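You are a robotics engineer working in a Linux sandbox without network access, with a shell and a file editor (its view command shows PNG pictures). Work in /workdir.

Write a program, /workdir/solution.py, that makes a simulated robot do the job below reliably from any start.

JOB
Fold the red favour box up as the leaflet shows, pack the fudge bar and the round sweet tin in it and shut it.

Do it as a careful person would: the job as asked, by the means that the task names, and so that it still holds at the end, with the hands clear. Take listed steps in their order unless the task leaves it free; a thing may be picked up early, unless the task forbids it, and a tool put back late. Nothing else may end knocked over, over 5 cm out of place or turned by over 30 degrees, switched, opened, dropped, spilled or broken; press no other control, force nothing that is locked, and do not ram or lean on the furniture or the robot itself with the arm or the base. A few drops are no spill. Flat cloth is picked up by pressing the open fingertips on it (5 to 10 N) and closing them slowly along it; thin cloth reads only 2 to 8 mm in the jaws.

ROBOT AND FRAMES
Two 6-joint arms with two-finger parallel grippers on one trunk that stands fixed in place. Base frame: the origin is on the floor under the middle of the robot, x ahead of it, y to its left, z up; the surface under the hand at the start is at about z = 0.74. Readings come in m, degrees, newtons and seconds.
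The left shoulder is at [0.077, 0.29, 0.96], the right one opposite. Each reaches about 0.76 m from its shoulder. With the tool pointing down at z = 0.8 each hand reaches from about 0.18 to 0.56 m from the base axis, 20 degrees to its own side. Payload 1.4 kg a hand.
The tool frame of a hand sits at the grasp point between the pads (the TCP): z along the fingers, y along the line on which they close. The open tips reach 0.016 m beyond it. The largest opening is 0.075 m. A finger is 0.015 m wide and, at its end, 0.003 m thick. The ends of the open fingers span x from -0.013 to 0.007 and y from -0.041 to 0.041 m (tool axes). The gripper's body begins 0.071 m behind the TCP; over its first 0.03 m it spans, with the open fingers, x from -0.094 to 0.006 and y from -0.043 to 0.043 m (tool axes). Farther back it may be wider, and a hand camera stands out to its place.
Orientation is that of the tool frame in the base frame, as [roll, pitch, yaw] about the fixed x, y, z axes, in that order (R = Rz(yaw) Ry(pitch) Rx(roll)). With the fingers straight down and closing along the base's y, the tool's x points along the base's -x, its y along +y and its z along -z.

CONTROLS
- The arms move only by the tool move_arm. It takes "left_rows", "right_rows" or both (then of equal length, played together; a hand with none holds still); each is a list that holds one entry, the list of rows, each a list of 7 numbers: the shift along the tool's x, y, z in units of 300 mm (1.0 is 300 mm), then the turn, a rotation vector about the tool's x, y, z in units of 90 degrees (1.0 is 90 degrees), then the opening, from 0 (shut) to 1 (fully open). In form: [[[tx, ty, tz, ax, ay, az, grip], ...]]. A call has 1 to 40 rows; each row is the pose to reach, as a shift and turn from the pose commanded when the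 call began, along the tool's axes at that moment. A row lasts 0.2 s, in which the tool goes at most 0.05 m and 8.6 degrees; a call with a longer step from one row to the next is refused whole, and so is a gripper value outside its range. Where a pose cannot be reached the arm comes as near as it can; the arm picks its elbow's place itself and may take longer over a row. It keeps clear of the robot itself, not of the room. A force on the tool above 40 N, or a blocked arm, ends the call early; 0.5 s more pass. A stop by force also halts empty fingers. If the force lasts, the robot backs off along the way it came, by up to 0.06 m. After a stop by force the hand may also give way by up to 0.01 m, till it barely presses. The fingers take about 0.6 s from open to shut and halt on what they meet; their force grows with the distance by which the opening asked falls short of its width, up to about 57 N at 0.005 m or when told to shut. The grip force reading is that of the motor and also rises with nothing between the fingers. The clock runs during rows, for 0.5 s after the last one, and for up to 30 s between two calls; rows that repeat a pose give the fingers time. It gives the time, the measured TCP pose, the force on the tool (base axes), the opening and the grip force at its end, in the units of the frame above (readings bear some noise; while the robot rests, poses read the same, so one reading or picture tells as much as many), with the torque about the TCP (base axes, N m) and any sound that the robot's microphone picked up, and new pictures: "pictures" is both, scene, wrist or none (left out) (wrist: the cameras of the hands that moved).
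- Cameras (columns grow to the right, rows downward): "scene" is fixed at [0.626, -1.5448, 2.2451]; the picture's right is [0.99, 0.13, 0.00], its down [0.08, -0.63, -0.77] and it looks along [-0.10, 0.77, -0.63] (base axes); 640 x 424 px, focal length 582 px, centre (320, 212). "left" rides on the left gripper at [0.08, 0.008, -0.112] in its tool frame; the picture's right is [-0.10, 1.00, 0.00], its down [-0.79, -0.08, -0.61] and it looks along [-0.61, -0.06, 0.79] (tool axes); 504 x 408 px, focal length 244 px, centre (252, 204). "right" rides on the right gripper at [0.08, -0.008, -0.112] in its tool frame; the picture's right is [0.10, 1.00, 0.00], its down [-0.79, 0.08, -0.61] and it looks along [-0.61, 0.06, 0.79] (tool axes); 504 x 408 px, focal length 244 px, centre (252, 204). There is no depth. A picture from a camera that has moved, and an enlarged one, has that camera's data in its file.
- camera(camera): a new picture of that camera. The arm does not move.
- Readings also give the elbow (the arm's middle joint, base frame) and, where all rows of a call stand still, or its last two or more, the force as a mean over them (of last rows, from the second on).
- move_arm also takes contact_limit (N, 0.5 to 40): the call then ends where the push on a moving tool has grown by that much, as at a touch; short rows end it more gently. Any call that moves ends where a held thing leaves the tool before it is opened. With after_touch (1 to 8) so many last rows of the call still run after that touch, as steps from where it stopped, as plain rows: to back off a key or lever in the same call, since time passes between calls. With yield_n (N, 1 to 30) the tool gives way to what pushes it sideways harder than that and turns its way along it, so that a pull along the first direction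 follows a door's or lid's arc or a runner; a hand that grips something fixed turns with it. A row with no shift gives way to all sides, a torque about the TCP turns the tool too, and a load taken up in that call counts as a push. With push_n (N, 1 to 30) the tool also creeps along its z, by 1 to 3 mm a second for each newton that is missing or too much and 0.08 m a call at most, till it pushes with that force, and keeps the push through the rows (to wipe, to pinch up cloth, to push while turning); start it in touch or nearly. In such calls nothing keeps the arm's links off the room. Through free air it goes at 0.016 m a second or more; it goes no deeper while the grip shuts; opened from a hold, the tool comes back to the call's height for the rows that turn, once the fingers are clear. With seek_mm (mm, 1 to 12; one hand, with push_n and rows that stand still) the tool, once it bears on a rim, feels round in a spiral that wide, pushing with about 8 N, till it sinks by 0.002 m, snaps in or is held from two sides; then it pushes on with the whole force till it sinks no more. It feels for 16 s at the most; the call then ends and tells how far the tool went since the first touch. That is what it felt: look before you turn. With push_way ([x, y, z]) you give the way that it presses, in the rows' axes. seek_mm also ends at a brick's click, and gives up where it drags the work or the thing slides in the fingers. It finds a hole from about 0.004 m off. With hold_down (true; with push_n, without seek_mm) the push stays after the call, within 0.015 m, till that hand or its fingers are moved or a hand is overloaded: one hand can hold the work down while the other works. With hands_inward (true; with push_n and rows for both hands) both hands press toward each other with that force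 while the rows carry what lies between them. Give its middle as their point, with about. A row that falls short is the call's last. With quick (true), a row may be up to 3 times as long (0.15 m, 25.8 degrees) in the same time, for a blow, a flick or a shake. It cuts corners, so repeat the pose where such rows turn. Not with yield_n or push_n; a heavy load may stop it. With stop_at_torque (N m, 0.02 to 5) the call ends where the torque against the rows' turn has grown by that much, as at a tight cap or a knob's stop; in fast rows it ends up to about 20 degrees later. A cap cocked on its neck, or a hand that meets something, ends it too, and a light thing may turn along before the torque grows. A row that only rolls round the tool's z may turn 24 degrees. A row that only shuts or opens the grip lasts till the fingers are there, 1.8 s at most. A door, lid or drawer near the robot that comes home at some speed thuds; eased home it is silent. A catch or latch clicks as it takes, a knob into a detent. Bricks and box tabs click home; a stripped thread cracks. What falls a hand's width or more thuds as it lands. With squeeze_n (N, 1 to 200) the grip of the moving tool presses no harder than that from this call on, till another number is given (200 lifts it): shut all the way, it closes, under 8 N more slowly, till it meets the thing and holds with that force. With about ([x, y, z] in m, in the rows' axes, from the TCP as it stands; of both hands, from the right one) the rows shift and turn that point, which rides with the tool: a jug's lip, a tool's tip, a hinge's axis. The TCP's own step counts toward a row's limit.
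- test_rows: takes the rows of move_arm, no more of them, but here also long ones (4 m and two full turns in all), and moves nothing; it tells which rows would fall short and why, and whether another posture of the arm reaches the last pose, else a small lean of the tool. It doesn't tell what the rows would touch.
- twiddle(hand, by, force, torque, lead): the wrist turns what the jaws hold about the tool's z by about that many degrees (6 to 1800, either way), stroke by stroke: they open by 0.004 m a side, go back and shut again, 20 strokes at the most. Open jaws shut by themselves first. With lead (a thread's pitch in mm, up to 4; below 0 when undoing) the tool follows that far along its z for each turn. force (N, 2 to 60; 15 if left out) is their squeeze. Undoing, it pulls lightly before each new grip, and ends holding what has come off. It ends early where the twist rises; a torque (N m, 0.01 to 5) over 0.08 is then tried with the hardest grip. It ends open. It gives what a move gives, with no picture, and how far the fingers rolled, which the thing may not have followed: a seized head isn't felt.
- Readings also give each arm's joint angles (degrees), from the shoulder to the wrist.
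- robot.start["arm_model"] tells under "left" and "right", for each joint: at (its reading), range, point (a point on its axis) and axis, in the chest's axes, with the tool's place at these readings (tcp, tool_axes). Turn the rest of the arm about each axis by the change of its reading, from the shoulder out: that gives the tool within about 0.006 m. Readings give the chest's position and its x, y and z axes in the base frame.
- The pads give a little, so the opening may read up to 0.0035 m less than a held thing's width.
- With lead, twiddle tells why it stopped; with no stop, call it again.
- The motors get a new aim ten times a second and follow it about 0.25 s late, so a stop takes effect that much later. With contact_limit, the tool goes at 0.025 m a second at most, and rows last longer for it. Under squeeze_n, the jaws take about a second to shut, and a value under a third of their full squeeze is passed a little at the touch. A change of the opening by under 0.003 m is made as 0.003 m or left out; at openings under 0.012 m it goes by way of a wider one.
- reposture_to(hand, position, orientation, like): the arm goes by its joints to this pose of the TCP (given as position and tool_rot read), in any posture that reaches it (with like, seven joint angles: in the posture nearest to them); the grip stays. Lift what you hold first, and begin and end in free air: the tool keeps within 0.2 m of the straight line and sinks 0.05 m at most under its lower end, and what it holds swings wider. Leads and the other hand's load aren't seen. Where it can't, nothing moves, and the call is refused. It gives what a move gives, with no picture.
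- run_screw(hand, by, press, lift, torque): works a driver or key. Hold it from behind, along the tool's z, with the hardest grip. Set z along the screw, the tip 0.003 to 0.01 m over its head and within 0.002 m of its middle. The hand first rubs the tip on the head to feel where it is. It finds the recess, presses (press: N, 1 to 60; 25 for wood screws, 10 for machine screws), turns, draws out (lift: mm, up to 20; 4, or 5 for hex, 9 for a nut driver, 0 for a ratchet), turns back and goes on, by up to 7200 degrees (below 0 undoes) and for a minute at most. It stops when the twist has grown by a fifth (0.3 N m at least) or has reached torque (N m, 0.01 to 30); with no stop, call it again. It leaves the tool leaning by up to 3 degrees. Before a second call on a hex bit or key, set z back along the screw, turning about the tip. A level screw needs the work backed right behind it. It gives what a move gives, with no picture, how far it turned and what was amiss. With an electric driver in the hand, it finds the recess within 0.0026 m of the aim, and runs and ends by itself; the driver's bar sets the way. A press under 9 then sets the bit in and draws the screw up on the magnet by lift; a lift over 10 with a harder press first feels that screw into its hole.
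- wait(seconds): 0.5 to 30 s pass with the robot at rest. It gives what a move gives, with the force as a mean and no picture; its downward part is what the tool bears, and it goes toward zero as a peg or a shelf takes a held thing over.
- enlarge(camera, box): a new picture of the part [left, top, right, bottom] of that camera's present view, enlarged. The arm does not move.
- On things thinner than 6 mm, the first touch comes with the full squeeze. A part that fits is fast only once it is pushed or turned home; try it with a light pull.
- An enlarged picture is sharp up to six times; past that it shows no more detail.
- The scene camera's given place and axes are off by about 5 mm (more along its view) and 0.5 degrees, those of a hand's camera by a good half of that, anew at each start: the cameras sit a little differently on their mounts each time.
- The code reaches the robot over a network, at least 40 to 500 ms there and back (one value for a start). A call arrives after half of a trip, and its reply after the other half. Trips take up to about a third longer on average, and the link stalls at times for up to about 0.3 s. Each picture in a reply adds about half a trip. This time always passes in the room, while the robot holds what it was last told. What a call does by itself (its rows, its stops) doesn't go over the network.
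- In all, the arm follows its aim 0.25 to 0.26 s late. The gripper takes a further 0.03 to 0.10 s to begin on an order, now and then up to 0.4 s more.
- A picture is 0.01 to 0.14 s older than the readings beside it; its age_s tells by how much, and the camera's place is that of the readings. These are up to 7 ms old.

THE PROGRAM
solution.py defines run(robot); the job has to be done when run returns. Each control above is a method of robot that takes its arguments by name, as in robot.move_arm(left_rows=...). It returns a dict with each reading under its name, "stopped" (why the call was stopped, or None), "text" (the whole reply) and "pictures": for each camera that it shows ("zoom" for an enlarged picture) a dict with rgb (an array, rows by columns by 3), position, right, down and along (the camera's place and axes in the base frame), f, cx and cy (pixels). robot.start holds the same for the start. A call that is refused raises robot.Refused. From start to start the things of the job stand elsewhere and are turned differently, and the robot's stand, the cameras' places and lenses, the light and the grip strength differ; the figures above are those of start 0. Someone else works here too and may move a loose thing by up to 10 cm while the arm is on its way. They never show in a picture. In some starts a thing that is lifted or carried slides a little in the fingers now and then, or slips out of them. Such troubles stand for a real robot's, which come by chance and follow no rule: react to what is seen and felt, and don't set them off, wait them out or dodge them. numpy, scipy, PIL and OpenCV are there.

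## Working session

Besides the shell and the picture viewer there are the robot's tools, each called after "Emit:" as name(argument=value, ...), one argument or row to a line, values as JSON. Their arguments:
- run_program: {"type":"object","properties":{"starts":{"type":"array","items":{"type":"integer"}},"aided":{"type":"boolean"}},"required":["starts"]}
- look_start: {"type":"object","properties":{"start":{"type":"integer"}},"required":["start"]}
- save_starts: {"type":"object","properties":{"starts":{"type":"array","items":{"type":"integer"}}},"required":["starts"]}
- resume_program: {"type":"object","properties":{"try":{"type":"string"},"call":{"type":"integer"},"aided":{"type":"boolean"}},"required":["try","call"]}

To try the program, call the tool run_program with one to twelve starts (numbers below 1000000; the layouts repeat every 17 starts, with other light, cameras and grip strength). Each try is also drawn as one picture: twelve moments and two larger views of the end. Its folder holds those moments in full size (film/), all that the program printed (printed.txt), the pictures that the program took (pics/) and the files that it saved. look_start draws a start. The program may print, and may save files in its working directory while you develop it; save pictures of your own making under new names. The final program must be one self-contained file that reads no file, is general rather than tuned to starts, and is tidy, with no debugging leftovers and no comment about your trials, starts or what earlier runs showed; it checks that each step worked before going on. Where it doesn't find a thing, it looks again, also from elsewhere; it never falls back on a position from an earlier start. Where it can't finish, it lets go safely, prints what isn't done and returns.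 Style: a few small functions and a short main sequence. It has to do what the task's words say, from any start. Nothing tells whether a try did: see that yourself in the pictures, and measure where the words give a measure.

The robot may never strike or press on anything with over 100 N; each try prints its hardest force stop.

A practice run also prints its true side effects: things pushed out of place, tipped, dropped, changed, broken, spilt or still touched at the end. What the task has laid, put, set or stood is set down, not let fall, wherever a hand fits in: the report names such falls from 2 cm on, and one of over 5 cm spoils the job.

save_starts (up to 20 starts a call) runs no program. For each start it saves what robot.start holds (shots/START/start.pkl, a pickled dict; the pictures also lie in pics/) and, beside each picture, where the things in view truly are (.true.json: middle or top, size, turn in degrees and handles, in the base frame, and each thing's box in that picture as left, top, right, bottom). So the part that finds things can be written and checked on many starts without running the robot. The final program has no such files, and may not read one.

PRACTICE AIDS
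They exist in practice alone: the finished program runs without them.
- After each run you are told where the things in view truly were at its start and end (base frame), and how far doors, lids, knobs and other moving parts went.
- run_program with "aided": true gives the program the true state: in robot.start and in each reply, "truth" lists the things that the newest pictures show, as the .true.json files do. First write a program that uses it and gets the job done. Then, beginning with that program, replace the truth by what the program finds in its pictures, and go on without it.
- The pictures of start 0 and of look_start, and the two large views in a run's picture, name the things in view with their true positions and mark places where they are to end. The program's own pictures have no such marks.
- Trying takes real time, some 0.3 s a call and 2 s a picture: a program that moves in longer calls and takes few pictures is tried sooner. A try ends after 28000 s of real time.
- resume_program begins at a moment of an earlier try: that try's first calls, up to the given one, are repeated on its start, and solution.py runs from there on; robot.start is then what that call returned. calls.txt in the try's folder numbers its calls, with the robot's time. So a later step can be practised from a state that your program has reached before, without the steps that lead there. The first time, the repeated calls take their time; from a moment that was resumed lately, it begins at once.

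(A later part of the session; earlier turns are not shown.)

View /workdir/pics/z.png

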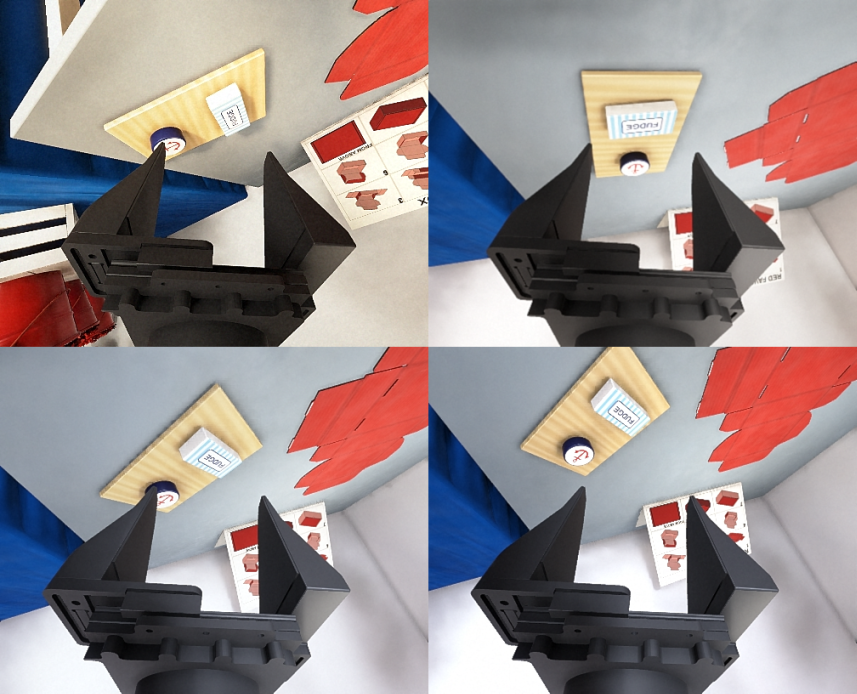

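```bash
cd /workdir/dev; cat > /tmp/e.py <<'E'
from ed import *
fn('d','''
def best_outline(name, rims, grid, sides=(0, 0), on_top=0, on_sides=0):
    """How well a thing fits at best a map of bright rims and maps of how its top and sides look, and its top's pose there."""
    cell, fits = grid[1, 0, 0] - grid[0, 0, 0], []
    half = int(SIZES[name].max() / cell) + 5

    def filled(corners):
        outline = cv2.convexHull(np.int32(16 * (corners[:, ::-1] / cell + half)))
        return cv2.fillConvexPoly(np.zeros((2 * half + 1,) * 2), outline, 1, shift=4)

    for yaw in range(0, 180, 180 if name == "sweet tin" else 2):
        corners = (LABEL if name == "sweet tin" else CORNERS) * SIZES[name][:2] @ spin(Z, -yaw)[:2, :2]
        top = filled(corners)
        side = filled(np.r_[corners, corners + sides]) - top
        terms = [(rims, (top + SIDE_SHADE[name] * side) / cv2.arcLength(np.float32(corners / cell), True)),
                 (on_top, top / top.sum()), (on_sides, side / (side.sum() + 1))]
        score = sum(cv2.filter2D(0 * rims + image, -1, kernel) for image, kernel in terms)
        fits.append((score.max(), pose(grid.reshape(-1, 3)[score.argmax()], yaw * Z)))
    return max(fits, key=lambda fit: fit[0])
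''')
sub('d','''        red, green, blue = np.moveaxis(colours, 2, 0)
        shade, printed = (green - blue, 0.6) if name == "board" else (blue, norm(slopes(red), axis=0))
        score, top = best_outline(name, bright_rims(shade), grid, sides, printed)
''','''        red, green, blue = np.moveaxis(colours, 2, 0)
        white, printed = ndimage.maximum_filter(np.nan_to_num(green), 30), norm(slopes(red), axis=0)
        shade, *looks = {"board": (green - blue,), "fudge bar": (blue, printed - 2 * (blue < white - 0.5)),
                         "sweet tin": (blue, printed, red < white - 1)}[name]
        score, top = best_outline(name, bright_rims(shade), grid, sides, *looks)
''')
sub('d','"board": 0.9,','"board": 0.3,')
E
./py /tmp/e.py; cat > ge.py <<'E'
from ld import *
O=pickle.load(open('/tmp/gs.pkl','rb'));S={};_b=best_outline
import base
def bo(*a):
    r=_b(*a);S['s']=r[0];return r
base.best_outline=bo;base.LEAST_FIT.update({n:-9 for n in GOODS});R={n:[] for n in GOODS}
for tag,vd,eye,T,args,rm,state in O[int((sys.argv[1:]+[0])[0]):]:
    v=View.__new__(View);v.__dict__.update(vd)
    for n in T:
        c=T[n][:3,3]
        if not v.shows(apply(inv(eye),c+np.c_[CORNERS*.07,[0]*4])).all(): continue
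        r=Room();r.to_edge=rm['to_edge'];r.things={'board':rm['things']['board']}
        r.locate(n,v,eye,c,.2);s=S['s'];d=(r.things[n]-T[n])[:2,3]*1000;dy=(turn_of(r.things[n])[2]-turn_of(T[n])[2]+90)%180-90
        base.SIZES['x']=SIZES[n]+(.012,.012,.05);r.things['x']=pose(.01*Z)@r.things[n];r.locate(n,v,eye,c,.2);R[n].append((s,S['s'],norm(d),abs(dy)*(n[0]=='f'),tag))
for n,L in R.items():
    print(n,len(L))
    for k,(lab,sg) in enumerate((('true',1),('false',-1),('dist',-1),('yaw',-1))): print(' ',lab,*[f'{r[k]:.2f}({r[4]})' for r in sorted(L,key=lambda r:sg*r[k])[:4]],f'med {np.median([r[k] for r in L]):.2f}')
E
./py ge.py
```

```text
fudge bar 42
  true 0.62(053s12:043) 0.63(053s12:045) 1.02(058s14:047) 1.02(061s14:047) med 1.26
  false 1.09(053s12:047) 0.84(058s12:389) 0.80(062s4:045) 0.80(062s4:043) med 0.62
  dist 7.58(058s12:045) 7.37(059s8:043) 7.37(059s8:045) 6.98(058s14:047) med 4.12
  yaw 2.00(053s0:043) 2.00(053s0:045) 2.00(053s5:043) 2.00(056s0:043) med 1.00
sweet tin 33
  true 2.32(053s12:043) 2.33(058s12:389) 2.36(053s12:045) 2.49(059s14:045) med 2.65
  false 1.70(058s12:043) 1.69(056s12:045) 1.68(057s5:045) 1.67(057s5:043) med 1.54
  dist 7.78(059s14:045) 6.80(061s14:045) 6.80(058s14:045) 5.59(058s12:045) med 2.69
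  yaw 0.00(053s0:043) 0.00(053s0:045) 0.00(053s12:043) 0.00(053s12:045) med 0.00
```

```bash
cd /workdir/dev; cat > /tmp/a.py <<'E'
from ld import *
O=pickle.load(open('/tmp/gs.pkl','rb'))
grid([o[1]['rgb'][:300] for o in O if o[0] in('053s12:043','053s12:047','058s12:389','061s14:047')],2,scale=.85)
E
./py /tmp/a.py
```

```text
(no output)
```

View /workdir/pics/z.png

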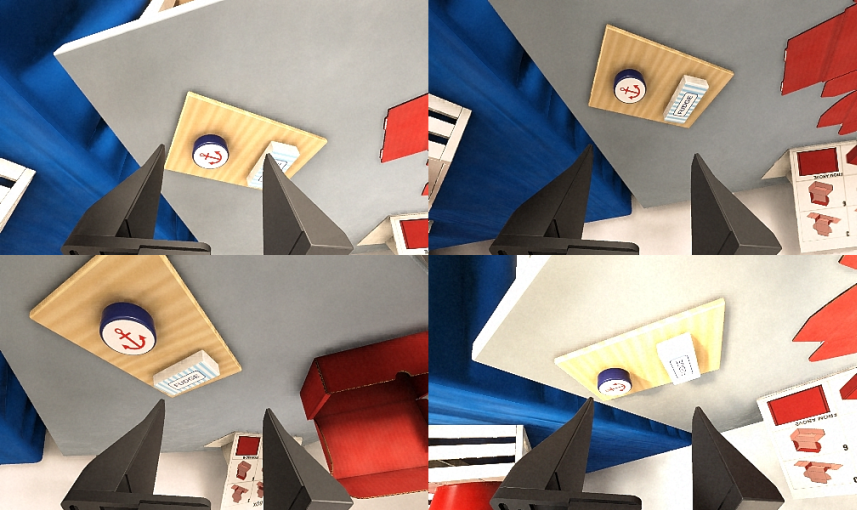

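```bash
cd /workdir/dev; cat > /tmp/e.py <<'E'
from ed import *
sub('d','"sweet tin": 1.45}','"sweet tin": 2}')
sub('d','"sweet tin": 7}','"sweet tin": 12}')
sub('e','viewpoint(arm, centre, side, height), centre)','viewpoint(arm, centre, side, height), centre + 0.04 * Z)')
sub('c','def plan(self, *steps):','def plan(self, *steps, limit=IMPOSSIBLE):')
sub('c','if not (total < IMPOSSIBLE).any():','if not (total < limit).any():')
sub('kin.py','def _plan(arm,*steps):\n    S=_p(arm,*steps)','def _plan(arm,*steps,**k):\n    S=_p(arm,*steps,**k)')
sub('harness.py','def _plan(arm,*steps):\n    S=_p(arm,*steps)','def _plan(arm,*steps,**k):\n    S=_p(arm,*steps,**k)')
fn('h','''
def plan_grip(arm, name):
    """Steps to hover over a thing and to get round it, in a grip that will also do in the box."""
    rig, (_, width, height) = arm.rig, SIZES[name]
    grips = tips_at((0.005 - height) * Z, closing_along(Y)[closing_along(Y)[:, 2, 2] < -cos(45)])
    puts = lowering(places_in_box(rig, name)[:, None] @ grips, 0.085, width + 0.014)
    costs = sum(arm.strain(step)[1].sum(0) for step in puts).reshape(-1, len(grips)).min(0)
    for _ in range(4):
        picks = rig.room.things[name] @ spin(Z, range(0, 180, 180 if name == "fudge bar" else 10))
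        with suppress(Failed):
            return arm.plan(*lowering(picks[:, None] @ grips[costs < costs.min() + 10], 0.055, JAWS), limit=110)
        draw_nearer(arm, name)
        locate(rig, name)
    raise Failed(f"the {name} cannot be gripped where it lies")
''')
sub('h','def plan_grip(','''def draw_nearer(arm, name):
    """Slide a thing toward the arm under a light touch of the fingertips. Drawn by its near end, the bar swings into line."""
    ends = apply(arm.rig.room.things[name], np.outer((1, -1), X) * (SIZES[name][0] - 0.054) * 0.8)
    start = min(ends, key=lambda end: norm(end - FOOT[arm.hand]))
    ahead, poses = unit((FOOT[arm.hand] - start) * (1, 1, 0)), tips_at(start, ATTITUDES[ATTITUDES[:, 2, 2] > -cos(45)])
    touch, _ = arm.begin(*lowering(poses, 0.03, 0), Step(pose(0.05 * ahead) @ poses, holding=True))
    arm.move(touch, touch._replace(force=-2.5 * Z), pace=0.006)
    on_top, end = arm.tool, pose(0.05 * ahead) @ arm.tool
    arm.move(Step(on_top, 0, -4 * Z), Step(end, 0, 2 * ahead - 4 * Z), Step(end), Step(pose(0.04 * Z) @ end), pace=0.008)


def plan_grip(''')
sub('h','''    arm.load, arm.grasp = name, inv(rig.room.things[name]) @ grip
''','''    arm.load, arm.grasp = name, inv(pose(rig.room.things[name][:3, 3], bearing(-grip[0, 1], grip[1, 1]) * Z)) @ grip
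''')
sub('kin.py','def rig_at(','''import base
_d=draw_nearer
def _draw(arm,name):
    _d(arm,name);T=arm.rig.room.things[name];a=unit((FOOT['right']-T[:3,3])*(1,1,0));w=(turn_of(T)[2]-bearing(a[1],a[0])+90)%180-90;arm.rig.room.things[name]=pose(.04*a)@T@spin(Z,-.6*w);note((name[:5],f'drawn{len(LOG)}'),-1,'')
base.draw_nearer=_draw
def rig_at(''')
sub('kin.py',"dict(turn=50,cost=80)[k]","dict(turn=50,cost=80).get(k,-1000)")
E
./py /tmp/e.py; cat > /tmp/k2.py <<'E'
from kin import *
F=dict(fw=90,bw=90,rfe=90,rbe=90,row=90,rwt=90,riw=90,lfe=90,lbe=90,low=90,lwt=90,liw=90,llw=85,rlw=85,tf=51)
FAST[0]=0
def job(n):
  rig=rig_at(n,1,None,**F);R=rig.right;rig.expect_box(on_table(.39,.13,-48));o=''
  for name in GOODS:
    try: pack(R,name);e=''
    except Failed as x: e=str(x)
    o+=report()+e+' | '
  return f'{n} {o}'
import multiprocessing as mp
with mp.Pool(2) as P: print('\n'.join(P.map(job,range(17))))
E
./py /tmp/k2.py
```

```text
0  |  | 
1 fudge drawn6 0; fudge drawn7 0the fudge bar has moved | sweet drawn6 0the sweet tin has moved | 
2 fudge drawn6 0; fudge drawn7 0; fudge drawn8 0; fudge drawn9 0the fudge bar cannot be gripped where it lies |  | 
3  |  | 
4  | sweet drawn6 0the sweet tin has moved | 
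5  |  | 
6  |  | 
7  |  | 
8  |  | 
9  |  | 
10  |  | 
11  |  | 
12  |  | 
13 fudge drawn6 0the fudge bar has moved |  | 
14  |  | 
15  |  | 
16  |  | 
```

```bash
cd /workdir/dev; cat > /tmp/e.py <<'E'
from ed import *
sub('h','''    planned = rig.room.things[name]
    above, grip = plan_grip(arm, name)
''','''    above, grip = plan_grip(arm, name)
    planned = rig.room.things[name]
''')
fn('h','''
def pack(arm):
    """Put the nearer of the goods that are still outside into the box."""
    rig = arm.rig
    name = arm.load or min(rig.unpacked, key=lambda good: norm(rig.room.things[good][:3, 3] - FOOT[arm.hand]))
    for hand in rig.arms:
        let_go(hand)
    stand_by(arm.other)
    if not arm.load:
        rig.look()
        locate(rig, name)
        if not in_box(rig, name):
            pick_up(arm, name)
    if arm.load:
        set_down(arm, places_in_box(rig, name))
        locate(rig, name)
    if not in_box(rig, name):
        raise Failed(f"the {name} is not in the box")
    rig.unpacked.remove(name)
''')
sub('h','*((pack, right, name) for name in GOODS)','(pack, right), (pack, right)')
sub('e','''self.room, self.scene_focal = Room(), robot''','''self.room, self.unpacked, self.scene_focal = Room(), list(GOODS), robot''')
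sub('exp.py','fudge=(pack,R,GOODS[0]),tin=(pack,R,GOODS[1])','p1=(pack,R),p2=(pack,R)')
sub('kin.py','fudge=(pack,R,GOODS[0]),tin=(pack,R,GOODS[1])','p1=(pack,R),p2=(pack,R)')
E
./py /tmp/e.py; sed -i 's/pack(R,name)/pack(R)/; s/range(17)/(1,2,4,13)/' /tmp/k2.py; ./py /tmp/k2.py;  python3 go.py real 1 sur-end set="RETRY=1"
```

```text
1 sweet drawn6 0 | fudge drawn6 0; fudge drawn7 0 | 
2  | fudge drawn6 0; fudge drawn7 0 | 
4  | sweet drawn6 0 | 
13 fudge drawn6 0 | there is no free way for the right hand | 
```

Emit:
run_program(
  starts=[1,2,3,5,10,12,14,9],
  aided=true,
)

```text
start 1: the program ran to its end; ended at 629 s after 367 calls; force stops 0; side effects: favour front is still touched; picture: runs/063_start1/film.png
truly, at the start (base frame, m): red favour box middle [0.318, 0.222, 0.741], turned -29.0 degrees; fudge bar middle [0.715, -0.003, 0.758], turned 43.0 degrees; red favour box inside top [0.32, 0.226, 0.743], turned -29.0 degrees; round sweet tin middle [0.649, 0.078, 0.759], turned 39.0 degrees; red favour box back wall middle [0.367, 0.309, 0.741], turned to -0.0 degrees (shut 90.0, open 0.0); red favour box front wall middle [0.27, 0.136, 0.741], turned to 0.0 degrees (shut 90.0, open 0.0); red favour box left outer wall middle [0.195, 0.292, 0.741], turned to 0.0 degrees (shut 90.0, open 0.0); red favour box left back ear middle [0.249, 0.374, 0.741], turned to 0.0 degrees (shut 90.0, open 0.0); red favour box left wall top middle [0.164, 0.309, 0.741], turned to 0.0 degrees (shut 90.0, open 0.0); red favour box right outer wall middle [0.441, 0.153, 0.741], turned to 0.0 degrees (shut 90.0, open 0.0); red favour box left front ear middle [0.153, 0.203, 0.741], turned to -0.0 degrees (shut 90.0, open 0.0); red favour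 box right back ear middle [0.484, 0.242, 0.741], turned to 0.0 degrees (shut 90.0, open 0.0); red favour box lid middle [0.415, 0.394, 0.741], turned to -0.0 degrees (shut 90.0, open 0.0); red favour box right front ear middle [0.388, 0.071, 0.741], turned to -0.0 degrees (shut 90.0, open 0.0); red favour box left inner wall middle [0.133, 0.326, 0.741], turned to 0.0 degrees (shut 90.0, open 0.0); red favour box right wall top middle [0.472, 0.136, 0.741], turned to 0.0 degrees (shut 90.0, open 0.0)
truly, at the end (base frame, m): red favour box middle [0.372, 0.205, 0.741], turned -85.0 degrees; fudge bar middle [0.715, -0.004, 0.758], turned 43.0 degrees; red favour box inside top [0.376, 0.206, 0.743], turned -85.0 degrees; round sweet tin middle [0.649, 0.078, 0.759], turned 39.0 degrees; red favour box right inner wall middle [0.385, 0.046, 0.793], turned to 68.6 degrees (shut 90.0, open 0.0); red favour box right wall top middle [0.386, 0.033, 0.763], turned to 33.0 degrees (shut 90.0, open 0.0); red favour box left front ear middle [0.318, 0.311, 0.779], turned to 80.6 degrees (shut 90.0, open 0.0); red favour box front wall middle [0.298, 0.199, 0.773], turned to 75.5 degrees (shut 90.0, open 0.0); red favour box right outer wall middle [0.383, 0.066, 0.751], turned to 16.4 degrees (shut 90.0, open 0.0); red favour box right front ear middle [0.335, 0.095, 0.779], turned to 85.9 degrees (shut 90.0, open 0.0); red favour box right back ear middle [0.436, 0.103, 0.783], turned to 86.2 degrees (shut 90.0, open 0.0); red favour box left outer wall middle [0.361, 0.346, 0.742], turned to 0.7 degrees (shut 90.0, open 0.0); red favour box left back ear middle [0.419, 0.317, 0.783], turned to 85.4 degrees (shut 90.0, open 0.0); red favour box left wall top middle [0.358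, 0.382, 0.742], turned to 1.2 degrees (shut 90.0, open 0.0); red favour box right lid wing middle [0.514, 0.095, 0.855], turned to -1.4 degrees (shut 90.0, open 0.0); red favour box back wall middle [0.454, 0.212, 0.77], turned to 60.5 degrees (shut 90.0, open 0.0)
truly, parts that move: red favour box back wall turns from 90 (shut) to 0 (open) degrees: -0 at the start, -0 to 127.2 on the way, 60.5 at the end; red favour box front wall turns from 90 (shut) to 0 (open) degrees: 0 at the start, 0 to 137.4 on the way, 75.5 at the end; red favour box left outer wall turns from 90 (shut) to 0 (open) degrees: 0 at the start, -0.4 to 5.1 on the way, 0.7 at the end; red favour box left back ear turns from 90 (shut) to 0 (open) degrees: 0 at the start, 0 to 91 on the way, 85.4 at the end; red favour box left wall top turns from 90 (shut) to 0 (open) degrees: 0 at the start, 0 to 1.4 on the way, 1.2 at the end; red favour box right outer wall turns from 90 (shut) to 0 (open) degrees: 0 at the start, 0 to 90.4 on the way, 16.4 at the end; red favour box left front ear turns from 90 (shut) to 0 (open) degrees: -0 at the start, -4 to 87.1 on the way, 80.6 at the end; red favour box right back ear turns from 90 (shut) to 0 (open) degrees: 0 at the start, 0 to 91.4 on the way, 86.2 at the end

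start 2: the program ran to its end; ended at 547 s after 308 calls; force stops 1, the hardest at 40 N; side effects: none; picture: runs/063_start2/film.png
truly, at the start (base frame, m): red favour box middle [0.269, 0.249, 0.741], turned -28.0 degrees; fudge bar middle [0.633, 0.028, 0.758], turned 137.0 degrees; red favour box inside top [0.271, 0.252, 0.743], turned -28.0 degrees; round sweet tin middle [0.556, -0.043, 0.759], turned 133.0 degrees; red favour box back wall middle [0.316, 0.336, 0.741], turned to -0.0 degrees (shut 90.0, open 0.0); red favour box lid middle [0.363, 0.421, 0.741], turned to 0.0 degrees (shut 90.0, open 0.0); red favour box right back ear middle [0.434, 0.27, 0.741], turned to 0.0 degrees (shut 90.0, open 0.0); red favour box left back ear middle [0.197, 0.399, 0.741], turned to 0.0 degrees (shut 90.0, open 0.0); red favour box right lid wing middle [0.47, 0.365, 0.741], turned to 0.0 degrees (shut 90.0, open 0.0); red favour box left lid wing middle [0.257, 0.48, 0.741], turned to 0.0 degrees (shut 90.0, open 0.0); red favour box right outer wall middle [0.393, 0.181, 0.741], turned to 0.0 degrees (shut 90.0, open 0.0); red favour box left outer wall middle [0.145, 0.316, 0.741], turned to 0.0 degrees (shut 90.0, open 0.0); red favour box tuck flap middle [0.407, 0.504, 0.741], turned to -0.0 degrees (shut 90.0, open 0.0); red favour box right wall top middle [0.424, 0.164, 0.741], turned to 0.0 degrees (shut 90.0, open 0.0); red favour box front wall middle [0.222, 0.162, 0.741], turned to 0.0 degrees (shut 90.0, open 0.0); red favour box left wall top middle [0.113, 0.333, 0.741], turned to 0.0 degrees (shut 90.0, open 0.0)
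truly, at the end (base frame, m): red favour box middle [0.367, 0.267, 0.741], turned -88.0 degrees; fudge bar middle [0.634, 0.028, 0.758], turned 137.0 degrees; red favour box inside top [0.371, 0.267, 0.743], turned -88.0 degrees; round sweet tin middle [0.557, -0.044, 0.759], turned 133.0 degrees; red favour box right inner wall middle [0.372, 0.09, 0.818], turned to 5.7 degrees (shut 90.0, open 0.0); red favour box left front ear middle [0.32, 0.373, 0.778], turned to 85.9 degrees (shut 90.0, open 0.0); red favour box left lid wing middle [0.483, 0.392, 0.86], turned to -1.4 degrees (shut 90.0, open 0.0); red favour box right wall top middle [0.372, 0.109, 0.788], turned to 9.4 degrees (shut 90.0, open 0.0); red favour box left inner wall middle [0.361, 0.479, 0.743], turned to 0.9 degrees (shut 90.0, open 0.0); red favour box left wall top middle [0.362, 0.444, 0.742], turned to 1.0 degrees (shut 90.0, open 0.0); red favour box left back ear middle [0.422, 0.378, 0.784], turned to 82.5 degrees (shut 90.0, open 0.0); red favour box left outer wall middle [0.363, 0.408, 0.742], turned to 0.1 degrees (shut 90.0, open 0.0); red favour box right front ear middle [0.326, 0.159, 0.778], turned to 85.3 degrees (shut 90.0, open 0.0); red favour box right lid wing middle [0.489, 0.15, 0.861], turned to 1.5 degrees (shut 90.0, open 0.0); red favour box right outer wall middle [0.371, 0.135, 0.764], turned to 42.7 degrees (shut 90.0, open 0.0); red favour box tuck flap middle [0.51, 0.272, 0.95], turned to 0.7 degrees (shut 90.0, open 0.0)
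truly, parts that move: red favour box back wall turns from 90 (shut) to 0 (open) degrees: -0 at the start, -0.1 to 125.2 on the way, 58.1 at the end; red favour box lid turns from 90 (shut) to 0 (open) degrees: 0 at the start, -0.4 to 41.9 on the way, 16.6 at the end; red favour box right back ear turns from 90 (shut) to 0 (open) degrees: 0 at the start, 0 to 169 on the way, 87.5 at the end; red favour box left back ear turns from 90 (shut) to 0 (open) degrees: 0 at the start, 0 to 124.2 on the way, 82.5 at the end; red favour box right lid wing turns from 90 (shut) to 0 (open) degrees: 0 at the start, -3.2 to 1.5 on the way, 1.5 at the end; red favour box left lid wing turns from 90 (shut) to 0 (open) degrees: 0 at the start, -2.3 to 0.1 on the way, -1.4 at the end; red favour box right outer wall turns from 90 (shut) to 0 (open) degrees: 0 at the start, -0.2 to 58.6 on the way, 42.7 at the end; red favour box left outer wall turns from 90 (shut) to 0 (open) degrees: 0 at the start, -0.2 to 5.1 on the way, 0.1 at the end

start 3: the program ran to its end; ended at 583 s after 387 calls; force stops 4, the hardest at 53 N; side effects: favour right inner is still touched; favour left front ear is still touched; favour left back ear is still touched; picture: runs/063_start3/film.png
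truly, at the start (base frame, m): red favour box middle [0.285, -0.061, 0.741], turned -72.0 degrees; fudge bar middle [0.325, -0.537, 0.758], turned -53.0 degrees; red favour box inside top [0.289, -0.059, 0.743], turned -72.0 degrees; round sweet tin middle [0.414, -0.48, 0.759], turned -57.0 degrees; red favour box left outer wall middle [0.242, 0.074, 0.741], turned to 0.0 degrees (shut 90.0, open 0.0); red favour box front wall middle [0.191, -0.091, 0.741], turned to 0.0 degrees (shut 90.0, open 0.0); sweets parts board middle [0.367, -0.51, 0.744], turned -57.0 degrees; red favour box back wall middle [0.379, -0.03, 0.741], turned to -0.0 degrees (shut 90.0, open 0.0); red favour box left wall top middle [0.231, 0.108, 0.741], turned to 0.0 degrees (shut 90.0, open 0.0); red favour box left front ear middle [0.151, 0.038, 0.741], turned to -0.0 degrees (shut 90.0, open 0.0); red favour box left back ear middle [0.336, 0.098, 0.741], turned to 0.0 degrees (shut 90.0, open 0.0); red favour box left inner wall middle [0.22, 0.141, 0.741], turned to 0.0 degrees (shut 90.0, open 0.0); red favour box right inner wall middle [0.35, -0.262, 0.741], turned to 0.0 degrees (shut 90.0, open 0.0); red favour box right outer wall middle [0.329, -0.195, 0.741], turned to 0.0 degrees (shut 90.0, open 0.0); red favour box lid middle [0.472, 0.0, 0.741], turned to 0.0 degrees (shut 90.0, open 0.0); red favour box right wall top middle [0.34, -0.229, 0.741], turned to 0.0 degrees (shut 90.0, open 0.0)
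truly, at the end (base frame, m): red favour box middle [0.387, 0.012, 0.741], turned -88.0 degrees; fudge bar middle [0.325, -0.537, 0.758], turned -53.0 degrees; red favour box inside top [0.391, 0.013, 0.743], turned -88.0 degrees; round sweet tin middle [0.414, -0.48, 0.759], turned -57.0 degrees; red favour box right inner wall middle [0.391, -0.104, 0.803], turned to 57.5 degrees (shut 90.0, open 0.0); red favour box right wall top middle [0.392, -0.137, 0.794], turned to 61.8 degrees (shut 90.0, open 0.0); red favour box left back ear middle [0.422, 0.124, 0.774], turned to 79.9 degrees (shut 90.0, open 0.0); red favour box left front ear middle [0.348, 0.119, 0.772], turned to 84.5 degrees (shut 90.0, open 0.0); red favour box right outer wall middle [0.392, -0.117, 0.766], turned to 49.3 degrees (shut 90.0, open 0.0); red favour box right front ear middle [0.355, -0.094, 0.772], turned to 89.7 degrees (shut 90.0, open 0.0); red favour box right back ear middle [0.428, -0.089, 0.774], turned to 93.5 degrees (shut 90.0, open 0.0); red favour box left outer wall middle [0.382, 0.153, 0.742], turned to 0.0 degrees (shut 90.0, open 0.0); red favour box left lid wing middle [0.456, 0.136, 0.873], turned to -1.5 degrees (shut 90.0, open 0.0); red favour box right lid wing middle [0.463, -0.106, 0.873], turned to 0.7 degrees (shut 90.0, open 0.0); red favour box back wall middle [0.455, 0.015, 0.774], turned to 88.0 degrees (shut 90.0, open 0.0); red favour box left wall top middle [0.381, 0.189, 0.742], turned to 0.8 degrees (shut 90.0, open 0.0)
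truly, parts that move: red favour box left outer wall turns from 90 (shut) to 0 (open) degrees: 0 at the start, 0 to 4.8 on the way, 0 at the end; red favour box front wall turns from 90 (shut) to 0 (open) degrees: 0 at the start, 0 to 134.6 on the way, 91.9 at the end; red favour box back wall turns from 90 (shut) to 0 (open) degrees: -0 at the start, -0.1 to 130.3 on the way, 88 at the end; red favour box left wall top turns from 90 (shut) to 0 (open) degrees: 0 at the start, 0 to 1.5 on the way, 0.8 at the end; red favour box left front ear turns from 90 (shut) to 0 (open) degrees: -0 at the start, -0.6 to 116.7 on the way, 84.5 at the end; red favour box left back ear turns from 90 (shut) to 0 (open) degrees: 0 at the start, 0 to 85.2 on the way, 79.9 at the end; red favour box left inner wall turns from 90 (shut) to 0 (open) degrees: 0 at the start, 0 to 1.2 on the way, 0.8 at the end; red favour box right inner wall turns from 90 (shut) to 0 (open) degrees: 0 at the start, 0 to 90.5 on the way, 57.5 at the end

start 5: the program ran to its end; ended at 614 s after 406 calls; force stops 2, the hardest at 42 N; side effects: favour right board was pushed out of place; favour is still touched; favour front is still touched; favour right front ear is still touched; picture: runs/063_start5/film.png
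truly, at the start (base frame, m): red favour box middle [0.261, 0.248, 0.741], turned -32.0 degrees; fudge bar middle [0.459, -0.063, 0.758], turned -174.0 degrees; red favour box inside top [0.263, 0.252, 0.743], turned -32.0 degrees; round sweet tin middle [0.463, -0.168, 0.759], turned -178.0 degrees; red favour box back wall middle [0.313, 0.333, 0.741], turned to -0.0 degrees (shut 90.0, open 0.0); red favour box right outer wall middle [0.381, 0.174, 0.741], turned to 0.0 degrees (shut 90.0, open 0.0); red favour box right back ear middle [0.427, 0.26, 0.741], turned to 0.0 degrees (shut 90.0, open 0.0); red favour box front wall middle [0.209, 0.164, 0.741], turned to 0.0 degrees (shut 90.0, open 0.0); red favour box right wall top middle [0.411, 0.155, 0.741], turned to 0.0 degrees (shut 90.0, open 0.0); red favour box right front ear middle [0.324, 0.094, 0.741], turned to -0.0 degrees (shut 90.0, open 0.0); red favour box right inner wall middle [0.441, 0.136, 0.741], turned to 0.0 degrees (shut 90.0, open 0.0); red favour box lid middle [0.364, 0.415, 0.741], turned to 0.0 degrees (shut 90.0, open 0.0); red favour box left outer wall middle [0.141, 0.323, 0.741], turned to 0.0 degrees (shut 90.0, open 0.0); red favour box left back ear middle [0.198, 0.402, 0.741], turned to 0.0 degrees (shut 90.0, open 0.0); red favour box right lid wing middle [0.468, 0.352, 0.741], turned to 0.0 degrees (shut 90.0, open 0.0); water jug middle [0.425, -0.665, 0.865], turned 135.0 degrees
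truly, at the end (base frame, m): red favour box middle [0.337, 0.174, 0.741], turned -96.0 degrees; fudge bar middle [0.462, -0.114, 0.758], turned -171.0 degrees; red favour box inside top [0.341, 0.174, 0.743], turned -96.0 degrees; round sweet tin middle [0.471, -0.218, 0.759], turned -175.0 degrees; red favour box right outer wall middle [0.324, 0.034, 0.742], turned to 0.4 degrees (shut 90.0, open 0.0); red favour box right front ear middle [0.246, 0.049, 0.771], turned to -15.7 degrees (shut 90.0, open 0.0); red favour box front wall middle [0.267, 0.181, 0.773], turned to 82.1 degrees (shut 90.0, open 0.0); red favour box right wall top middle [0.32, -0.002, 0.742], turned to -0.2 degrees (shut 90.0, open 0.0); red favour box left front ear middle [0.28, 0.316, 0.772], turned to -1.0 degrees (shut 90.0, open 0.0); red favour box right inner wall middle [0.317, -0.037, 0.742], turned to -0.3 degrees (shut 90.0, open 0.0); red favour box right back ear middle [0.412, 0.031, 0.764], turned to 0.5 degrees (shut 90.0, open 0.0); red favour box left outer wall middle [0.351, 0.315, 0.742], turned to 0.1 degrees (shut 90.0, open 0.0); red favour box left wall top middle [0.355, 0.35, 0.742], turned to 0.1 degrees (shut 90.0, open 0.0); red favour box back wall middle [0.427, 0.165, 0.764], turned to 44.5 degrees (shut 90.0, open 0.0); red favour box left inner wall middle [0.358, 0.385, 0.742], turned to -0.0 degrees (shut 90.0, open 0.0); red favour box left back ear middle [0.439, 0.3, 0.763], turned to 0.2 degrees (shut 90.0, open 0.0)
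truly, parts that move: red favour box back wall turns from 90 (shut) to 0 (open) degrees: -0 at the start, -0 to 46.3 on the way, 44.5 at the end; red favour box right outer wall turns from 90 (shut) to 0 (open) degrees: 0 at the start, 0 to 1.8 on the way, 0.4 at the end; red favour box right back ear turns from 90 (shut) to 0 (open) degrees: 0 at the start, 0 to 0.7 on the way, 0.5 at the end; red favour box front wall turns from 90 (shut) to 0 (open) degrees: 0 at the start, 0 to 135.2 on the way, 82.1 at the end; red favour box right wall top turns from 90 (shut) to 0 (open) degrees: 0 at the start, -0.6 to 0.8 on the way, -0.2 at the end; red favour box right front ear turns from 90 (shut) to 0 (open) degrees: -0 at the start, -15.7 to 0.3 on the way, -15.7 at the end; red favour box right inner wall turns from 90 (shut) to 0 (open) degrees: 0 at the start, -0.4 to 0.5 on the way, -0.3 at the end; red favour box lid turns from 90 (shut) to 0 (open) degrees: 0 at the start, -0.6 to 0.3 on the way, -0 at the end

start 10: the program ran to its end; ended at 691 s after 401 calls; force stops 2, the hardest at 42 N; side effects: favour right front ear is still touched; favour front is still touched; favour left front ear is still touched; favour left back ear is still touched; favour right inner is still touched; picture: runs/063_start10/film.png
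truly, at the start (base frame, m): red favour box middle [0.265, 0.15, 0.741], turned -37.0 degrees; fudge bar middle [0.592, -0.046, 0.758], turned -151.0 degrees; red favour box inside top [0.267, 0.153, 0.743], turned -37.0 degrees; round sweet tin middle [0.637, -0.141, 0.759], turned -155.0 degrees; red favour box back wall middle [0.324, 0.229, 0.741], turned to -0.0 degrees (shut 90.0, open 0.0); red favour box right outer wall middle [0.377, 0.065, 0.741], turned to 0.0 degrees (shut 90.0, open 0.0); red favour box front wall middle [0.205, 0.071, 0.741], turned to 0.0 degrees (shut 90.0, open 0.0); red favour box right back ear middle [0.431, 0.147, 0.741], turned to 0.0 degrees (shut 90.0, open 0.0); red favour box right front ear middle [0.314, -0.009, 0.741], turned to -0.0 degrees (shut 90.0, open 0.0); red favour box right wall top middle [0.406, 0.044, 0.741], turned to 0.0 degrees (shut 90.0, open 0.0); red favour box right inner wall middle [0.434, 0.022, 0.741], turned to 0.0 degrees (shut 90.0, open 0.0); red favour box left outer wall middle [0.152, 0.234, 0.741], turned to 0.0 degrees (shut 90.0, open 0.0); red favour box lid middle [0.383, 0.307, 0.741], turned to 0.0 degrees (shut 90.0, open 0.0); red favour box left back ear middle [0.215, 0.309, 0.741], turned to 0.0 degrees (shut 90.0, open 0.0); red favour box left front ear middle [0.098, 0.152, 0.741], turned to -0.0 degrees (shut 90.0, open 0.0); red favour box right lid wing middle [0.48, 0.235, 0.741], turned to 0.0 degrees (shut 90.0, open 0.0)
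truly, at the end (base frame, m): red favour box middle [0.344, 0.167, 0.741], turned -94.0 degrees; fudge bar middle [0.594, -0.049, 0.758], turned -150.0 degrees; red favour box inside top [0.348, 0.167, 0.743], turned -94.0 degrees; round sweet tin middle [0.64, -0.143, 0.759], turned -154.0 degrees; red favour box right inner wall middle [0.335, 0.027, 0.784], turned to 102.9 degrees (shut 90.0, open 0.0); red favour box right front ear middle [0.302, 0.065, 0.772], turned to 90.6 degrees (shut 90.0, open 0.0); red favour box right back ear middle [0.373, 0.059, 0.772], turned to 87.9 degrees (shut 90.0, open 0.0); red favour box right outer wall middle [0.335, 0.029, 0.755], turned to 24.2 degrees (shut 90.0, open 0.0); red favour box left front ear middle [0.315, 0.278, 0.772], turned to 81.4 degrees (shut 90.0, open 0.0); red favour box left back ear middle [0.386, 0.275, 0.772], turned to 80.2 degrees (shut 90.0, open 0.0); red favour box right wall top middle [0.333, -0.002, 0.771], turned to 34.1 degrees (shut 90.0, open 0.0); red favour box left lid wing middle [0.415, 0.284, 0.873], turned to -1.4 degrees (shut 90.0, open 0.0); red favour box left outer wall middle [0.352, 0.308, 0.742], turned to 0.0 degrees (shut 90.0, open 0.0); red favour box right lid wing middle [0.4, 0.042, 0.873], turned to -1.3 degrees (shut 90.0, open 0.0); red favour box front wall middle [0.278, 0.171, 0.774], turned to 92.0 degrees (shut 90.0, open 0.0); red favour box back wall middle [0.409, 0.163, 0.774], turned to 91.8 degrees (shut 90.0, open 0.0)
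truly, parts that move: red favour box back wall turns from 90 (shut) to 0 (open) degrees: -0 at the start, -0.1 to 125.1 on the way, 91.8 at the end; red favour box right outer wall turns from 90 (shut) to 0 (open) degrees: 0 at the start, 0 to 90.5 on the way, 24.2 at the end; red favour box front wall turns from 90 (shut) to 0 (open) degrees: 0 at the start, 0 to 137.6 on the way, 92 at the end; red favour box right back ear turns from 90 (shut) to 0 (open) degrees: 0 at the start, -11.2 to 90 on the way, 87.9 at the end; red favour box right front ear turns from 90 (shut) to 0 (open) degrees: -0 at the start, -4.2 to 90.7 on the way, 90.6 at the end; red favour box right wall top turns from 90 (shut) to 0 (open) degrees: 0 at the start, 0 to 86.7 on the way, 34.1 at the end; red favour box right inner wall turns from 90 (shut) to 0 (open) degrees: 0 at the start, 0 to 125.4 on the way, 102.9 at the end; red favour box left outer wall turns from 90 (shut) to 0 (open) degrees: 0 at the start, 0 to 5.3 on the way, 0 at the end

start 12: the program ran to its end; ended at 622 s after 385 calls; force stops 0; side effects: favour left front ear is still touched; favour left back ear is still touched; picture: runs/063_start12/film.png
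truly, at the start (base frame, m): red favour box middle [0.444, 0.228, 0.741], turned -76.0 degrees; fudge bar middle [0.495, -0.188, 0.758], turned 148.0 degrees; red favour box inside top [0.447, 0.229, 0.743], turned -76.0 degrees; round sweet tin middle [0.434, -0.274, 0.759], turned 144.0 degrees; shredded paper tuft middle [0.378, -0.616, 0.983], turned -60.0 degrees; left small pail handle middle [0.397, -0.658, 0.929], turned to -0.0 degrees (shut 0.0, open 266.0); small tin pail middle [0.362, -0.678, 0.925], turned -60.0 degrees; red favour box front wall middle [0.348, 0.204, 0.741], turned to 0.0 degrees (shut 90.0, open 0.0); shredded paper tuft middle [0.424, -0.695, 0.983], turned -60.0 degrees; red favour box right front ear middle [0.381, 0.073, 0.741], turned to -0.0 degrees (shut 90.0, open 0.0); red favour box left front ear middle [0.316, 0.335, 0.741], turned to -0.0 degrees (shut 90.0, open 0.0); red favour box right outer wall middle [0.477, 0.091, 0.741], turned to 0.0 degrees (shut 90.0, open 0.0); water jug middle [-0.02, -0.57, 0.865], turned 90.0 degrees; red favour box right wall top middle [0.486, 0.056, 0.741], turned to 0.0 degrees (shut 90.0, open 0.0); red favour box left outer wall middle [0.41, 0.365, 0.741], turned to 0.0 degrees (shut 90.0, open 0.0); sweets parts board middle [0.466, -0.229, 0.744], turned 144.0 degrees
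truly, at the end (base frame, m): red favour box middle [0.372, 0.216, 0.742], turned -87.0 degrees; fudge bar middle [0.495, -0.188, 0.758], turned 148.0 degrees; red favour box inside top [0.376, 0.216, 0.743], turned -87.0 degrees; round sweet tin middle [0.434, -0.274, 0.759], turned 144.0 degrees; red favour box left front ear middle [0.329, 0.323, 0.773], turned to 81.7 degrees (shut 90.0, open 0.0); red favour box left back ear middle [0.402, 0.325, 0.772], turned to 84.4 degrees (shut 90.0, open 0.0); red favour box right front ear middle [0.34, 0.107, 0.774], turned to 85.6 degrees (shut 90.0, open 0.0); red favour box left lid wing middle [0.43, 0.34, 0.873], turned to -1.5 degrees (shut 90.0, open 0.0); red favour box left outer wall middle [0.365, 0.357, 0.742], turned to 0.2 degrees (shut 90.0, open 0.0); red favour box front wall middle [0.305, 0.213, 0.774], turned to 88.6 degrees (shut 90.0, open 0.0); red favour box back wall middle [0.437, 0.219, 0.774], turned to 92.0 degrees (shut 90.0, open 0.0); red favour box lid middle [0.435, 0.219, 0.871], turned to -1.4 degrees (shut 90.0, open 0.0); red favour box right outer wall middle [0.379, 0.076, 0.748], turned to 12.2 degrees (shut 90.0, open 0.0); red favour box right inner wall middle [0.381, 0.035, 0.791], turned to 50.6 degrees (shut 90.0, open 0.0); red favour box right back ear middle [0.413, 0.112, 0.772], turned to 87.4 degrees (shut 90.0, open 0.0); red favour box right wall top middle [0.38, 0.041, 0.757], turned to 20.9 degrees (shut 90.0, open 0.0)
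truly, parts that move: left small pail handle turns from 0 (shut) to 266 (open) degrees: -0 at the start, -0 to -0 on the way, -0 at the end; red favour box front wall turns from 90 (shut) to 0 (open) degrees: 0 at the start, 0 to 135 on the way, 88.6 at the end; red favour box right front ear turns from 90 (shut) to 0 (open) degrees: -0 at the start, -1.1 to 114.1 on the way, 85.6 at the end; red favour box left front ear turns from 90 (shut) to 0 (open) degrees: -0 at the start, -1.1 to 86.1 on the way, 81.7 at the end; red favour box right outer wall turns from 90 (shut) to 0 (open) degrees: 0 at the start, 0 to 90.4 on the way, 12.2 at the end; red favour box right wall top turns from 90 (shut) to 0 (open) degrees: 0 at the start, 0 to 80.4 on the way, 20.9 at the end; red favour box left outer wall turns from 90 (shut) to 0 (open) degrees: 0 at the start, 0 to 5 on the way, 0.2 at the end; red favour box left inner wall turns from 90 (shut) to 0 (open) degrees: 0 at the start, 0 to 1.1 on the way, 1.1 at the end

start 14: the program ran to its end; ended at 792 s after 416 calls; force stops 0; side effects: favour front is still touched; picture: runs/063_start14/film.png
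truly, at the start (base frame, m): red favour box middle [0.358, 0.186, 0.741], turned -72.0 degrees; fudge bar middle [0.646, -0.065, 0.758], turned -151.0 degrees; red favour box inside top [0.362, 0.187, 0.743], turned -72.0 degrees; round sweet tin middle [0.691, -0.16, 0.759], turned -155.0 degrees; red favour box front wall middle [0.264, 0.155, 0.741], turned to 0.0 degrees (shut 90.0, open 0.0); red favour box left outer wall middle [0.314, 0.32, 0.741], turned to 0.0 degrees (shut 90.0, open 0.0); red favour box left front ear middle [0.223, 0.284, 0.741], turned to -0.0 degrees (shut 90.0, open 0.0); red favour box back wall middle [0.452, 0.216, 0.741], turned to -0.0 degrees (shut 90.0, open 0.0); red favour box left wall top middle [0.303, 0.354, 0.741], turned to 0.0 degrees (shut 90.0, open 0.0); red favour box left back ear middle [0.409, 0.344, 0.741], turned to 0.0 degrees (shut 90.0, open 0.0); red favour box left inner wall middle [0.292, 0.387, 0.741], turned to 0.0 degrees (shut 90.0, open 0.0); red favour box right outer wall middle [0.402, 0.052, 0.741], turned to 0.0 degrees (shut 90.0, open 0.0); red favour box right front ear middle [0.307, 0.027, 0.741], turned to -0.0 degrees (shut 90.0, open 0.0); red favour box right back ear middle [0.493, 0.088, 0.741], turned to 0.0 degrees (shut 90.0, open 0.0); red favour box right wall top middle [0.413, 0.017, 0.741], turned to 0.0 degrees (shut 90.0, open 0.0); red favour box lid middle [0.545, 0.247, 0.741], turned to 0.0 degrees (shut 90.0, open 0.0)
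truly, at the end (base frame, m): red favour box middle [0.37, 0.187, 0.741], turned -90.0 degrees; fudge bar middle [0.646, -0.065, 0.758], turned -151.0 degrees; red favour box inside top [0.374, 0.187, 0.743], turned -90.0 degrees; round sweet tin middle [0.691, -0.16, 0.759], turned -155.0 degrees; red favour box right front ear middle [0.329, 0.082, 0.777], turned to 90.6 degrees (shut 90.0, open 0.0); red favour box right outer wall middle [0.371, 0.048, 0.753], turned to 21.2 degrees (shut 90.0, open 0.0); red favour box right inner wall middle [0.372, 0.022, 0.801], turned to 55.4 degrees (shut 90.0, open 0.0); red favour box left front ear middle [0.327, 0.297, 0.777], turned to 78.8 degrees (shut 90.0, open 0.0); red favour box right wall top middle [0.372, 0.015, 0.768], turned to 29.1 degrees (shut 90.0, open 0.0); red favour box front wall middle [0.299, 0.186, 0.773], turned to 80.9 degrees (shut 90.0, open 0.0); red favour box right back ear middle [0.426, 0.08, 0.783], turned to 85.5 degrees (shut 90.0, open 0.0); red favour box left outer wall middle [0.369, 0.328, 0.742], turned to 0.1 degrees (shut 90.0, open 0.0); red favour box left back ear middle [0.424, 0.298, 0.783], turned to 77.7 degrees (shut 90.0, open 0.0); red favour box left wall top middle [0.369, 0.363, 0.742], turned to 0.8 degrees (shut 90.0, open 0.0); red favour box back wall middle [0.452, 0.187, 0.771], turned to 62.6 degrees (shut 90.0, open 0.0); red favour box left inner wall middle [0.369, 0.399, 0.743], turned to 0.8 degrees (shut 90.0, open 0.0)
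truly, parts that move: red favour box front wall turns from 90 (shut) to 0 (open) degrees: 0 at the start, 0 to 135.4 on the way, 80.9 at the end; red favour box left outer wall turns from 90 (shut) to 0 (open) degrees: 0 at the start, 0 to 5.2 on the way, 0.1 at the end; red favour box left front ear turns from 90 (shut) to 0 (open) degrees: -0 at the start, -1.4 to 86.4 on the way, 78.8 at the end; red favour box back wall turns from 90 (shut) to 0 (open) degrees: -0 at the start, -0.1 to 130.9 on the way, 62.6 at the end; red favour box left wall top turns from 90 (shut) to 0 (open) degrees: 0 at the start, 0 to 1.2 on the way, 0.8 at the end; red favour box left back ear turns from 90 (shut) to 0 (open) degrees: 0 at the start, 0 to 86.4 on the way, 77.7 at the end; red favour box left inner wall turns from 90 (shut) to 0 (open) degrees: 0 at the start, 0 to 1 on the way, 0.8 at the end; red favour box right outer wall turns from 90 (shut) to 0 (open) degrees: 0 at the start, 0 to 90.1 on the way, 21.2 at the end

start 9: the program ran to its end; ended at 747 s after 407 calls; force stops 0; side effects: favour left front ear is still touched; favour left back ear is still touched; picture: runs/063_start9/film.png
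truly, at the start (base frame, m): red favour box middle [0.395, 0.23, 0.741], turned -80.0 degrees; fudge bar middle [0.452, -0.164, 0.758], turned -131.0 degrees; red favour box inside top [0.399, 0.23, 0.743], turned -80.0 degrees; round sweet tin middle [0.526, -0.239, 0.759], turned -135.0 degrees; shredded paper tuft middle [0.378, -0.616, 0.983], turned -60.0 degrees; shredded paper tuft middle [0.299, -0.661, 0.983], turned -60.0 degrees; left small pail handle middle [0.397, -0.658, 0.929], turned to -0.0 degrees (shut 0.0, open 266.0); small tin pail middle [0.362, -0.678, 0.925], turned -60.0 degrees; red favour box front wall middle [0.298, 0.213, 0.741], turned to 0.0 degrees (shut 90.0, open 0.0); red favour box right front ear middle [0.322, 0.08, 0.741], turned to -0.0 degrees (shut 90.0, open 0.0); red favour box right outer wall middle [0.419, 0.091, 0.741], turned to 0.0 degrees (shut 90.0, open 0.0); red favour box left front ear middle [0.276, 0.346, 0.741], turned to -0.0 degrees (shut 90.0, open 0.0); red favour box right wall top middle [0.425, 0.055, 0.741], turned to 0.0 degrees (shut 90.0, open 0.0); red favour box left outer wall middle [0.372, 0.369, 0.741], turned to 0.0 degrees (shut 90.0, open 0.0); red favour box right inner wall middle [0.431, 0.02, 0.741], turned to 0.0 degrees (shut 90.0, open 0.0); red favour box back wall middle [0.493, 0.246, 0.741], turned to -0.0 degrees (shut 90.0, open 0.0)
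truly, at the end (base frame, m): red favour box middle [0.374, 0.197, 0.742], turned -88.0 degrees; fudge bar middle [0.452, -0.164, 0.758], turned -131.0 degrees; red favour box inside top [0.378, 0.197, 0.743], turned -88.0 degrees; round sweet tin middle [0.526, -0.239, 0.759], turned -135.0 degrees; red favour box left front ear middle [0.33, 0.31, 0.773], turned to 70.4 degrees (shut 90.0, open 0.0); red favour box left back ear middle [0.406, 0.308, 0.772], turned to 79.6 degrees (shut 90.0, open 0.0); red favour box right front ear middle [0.34, 0.088, 0.774], turned to 84.3 degrees (shut 90.0, open 0.0); red favour box right inner wall middle [0.38, 0.033, 0.793], turned to 63.5 degrees (shut 90.0, open 0.0); red favour box right back ear middle [0.413, 0.092, 0.772], turned to 86.8 degrees (shut 90.0, open 0.0); red favour box right lid wing middle [0.443, 0.078, 0.873], turned to -1.2 degrees (shut 90.0, open 0.0); red favour box left lid wing middle [0.434, 0.321, 0.873], turned to -1.4 degrees (shut 90.0, open 0.0); red favour box left outer wall middle [0.368, 0.338, 0.742], turned to 0.5 degrees (shut 90.0, open 0.0); red favour box right outer wall middle [0.379, 0.057, 0.75], turned to 14.6 degrees (shut 90.0, open 0.0); red favour box right wall top middle [0.38, 0.023, 0.761], turned to 33.1 degrees (shut 90.0, open 0.0); red favour box front wall middle [0.306, 0.194, 0.774], turned to 88.8 degrees (shut 90.0, open 0.0); red favour box back wall middle [0.439, 0.199, 0.774], turned to 91.6 degrees (shut 90.0, open 0.0)
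truly, parts that move: left small pail handle turns from 0 (shut) to 266 (open) degrees: -0 at the start, -0 to -0 on the way, -0 at the end; red favour box front wall turns from 90 (shut) to 0 (open) degrees: 0 at the start, 0 to 135.4 on the way, 88.8 at the end; red favour box right front ear turns from 90 (shut) to 0 (open) degrees: -0 at the start, -1.4 to 90.1 on the way, 84.3 at the end; red favour box right outer wall turns from 90 (shut) to 0 (open) degrees: 0 at the start, 0 to 90.3 on the way, 14.6 at the end; red favour box left front ear turns from 90 (shut) to 0 (open) degrees: -0 at the start, -1.4 to 87.1 on the way, 70.4 at the end; red favour box right wall top turns from 90 (shut) to 0 (open) degrees: 0 at the start, 0 to 71.6 on the way, 33.1 at the end; red favour box left outer wall turns from 90 (shut) to 0 (open) degrees: 0 at the start, -0.1 to 5.3 on the way, 0.5 at the end; red favour box right inner wall turns from 90 (shut) to 0 (open) degrees: 0 at the start, 0 to 114.4 on the way, 63.5 at the end
```

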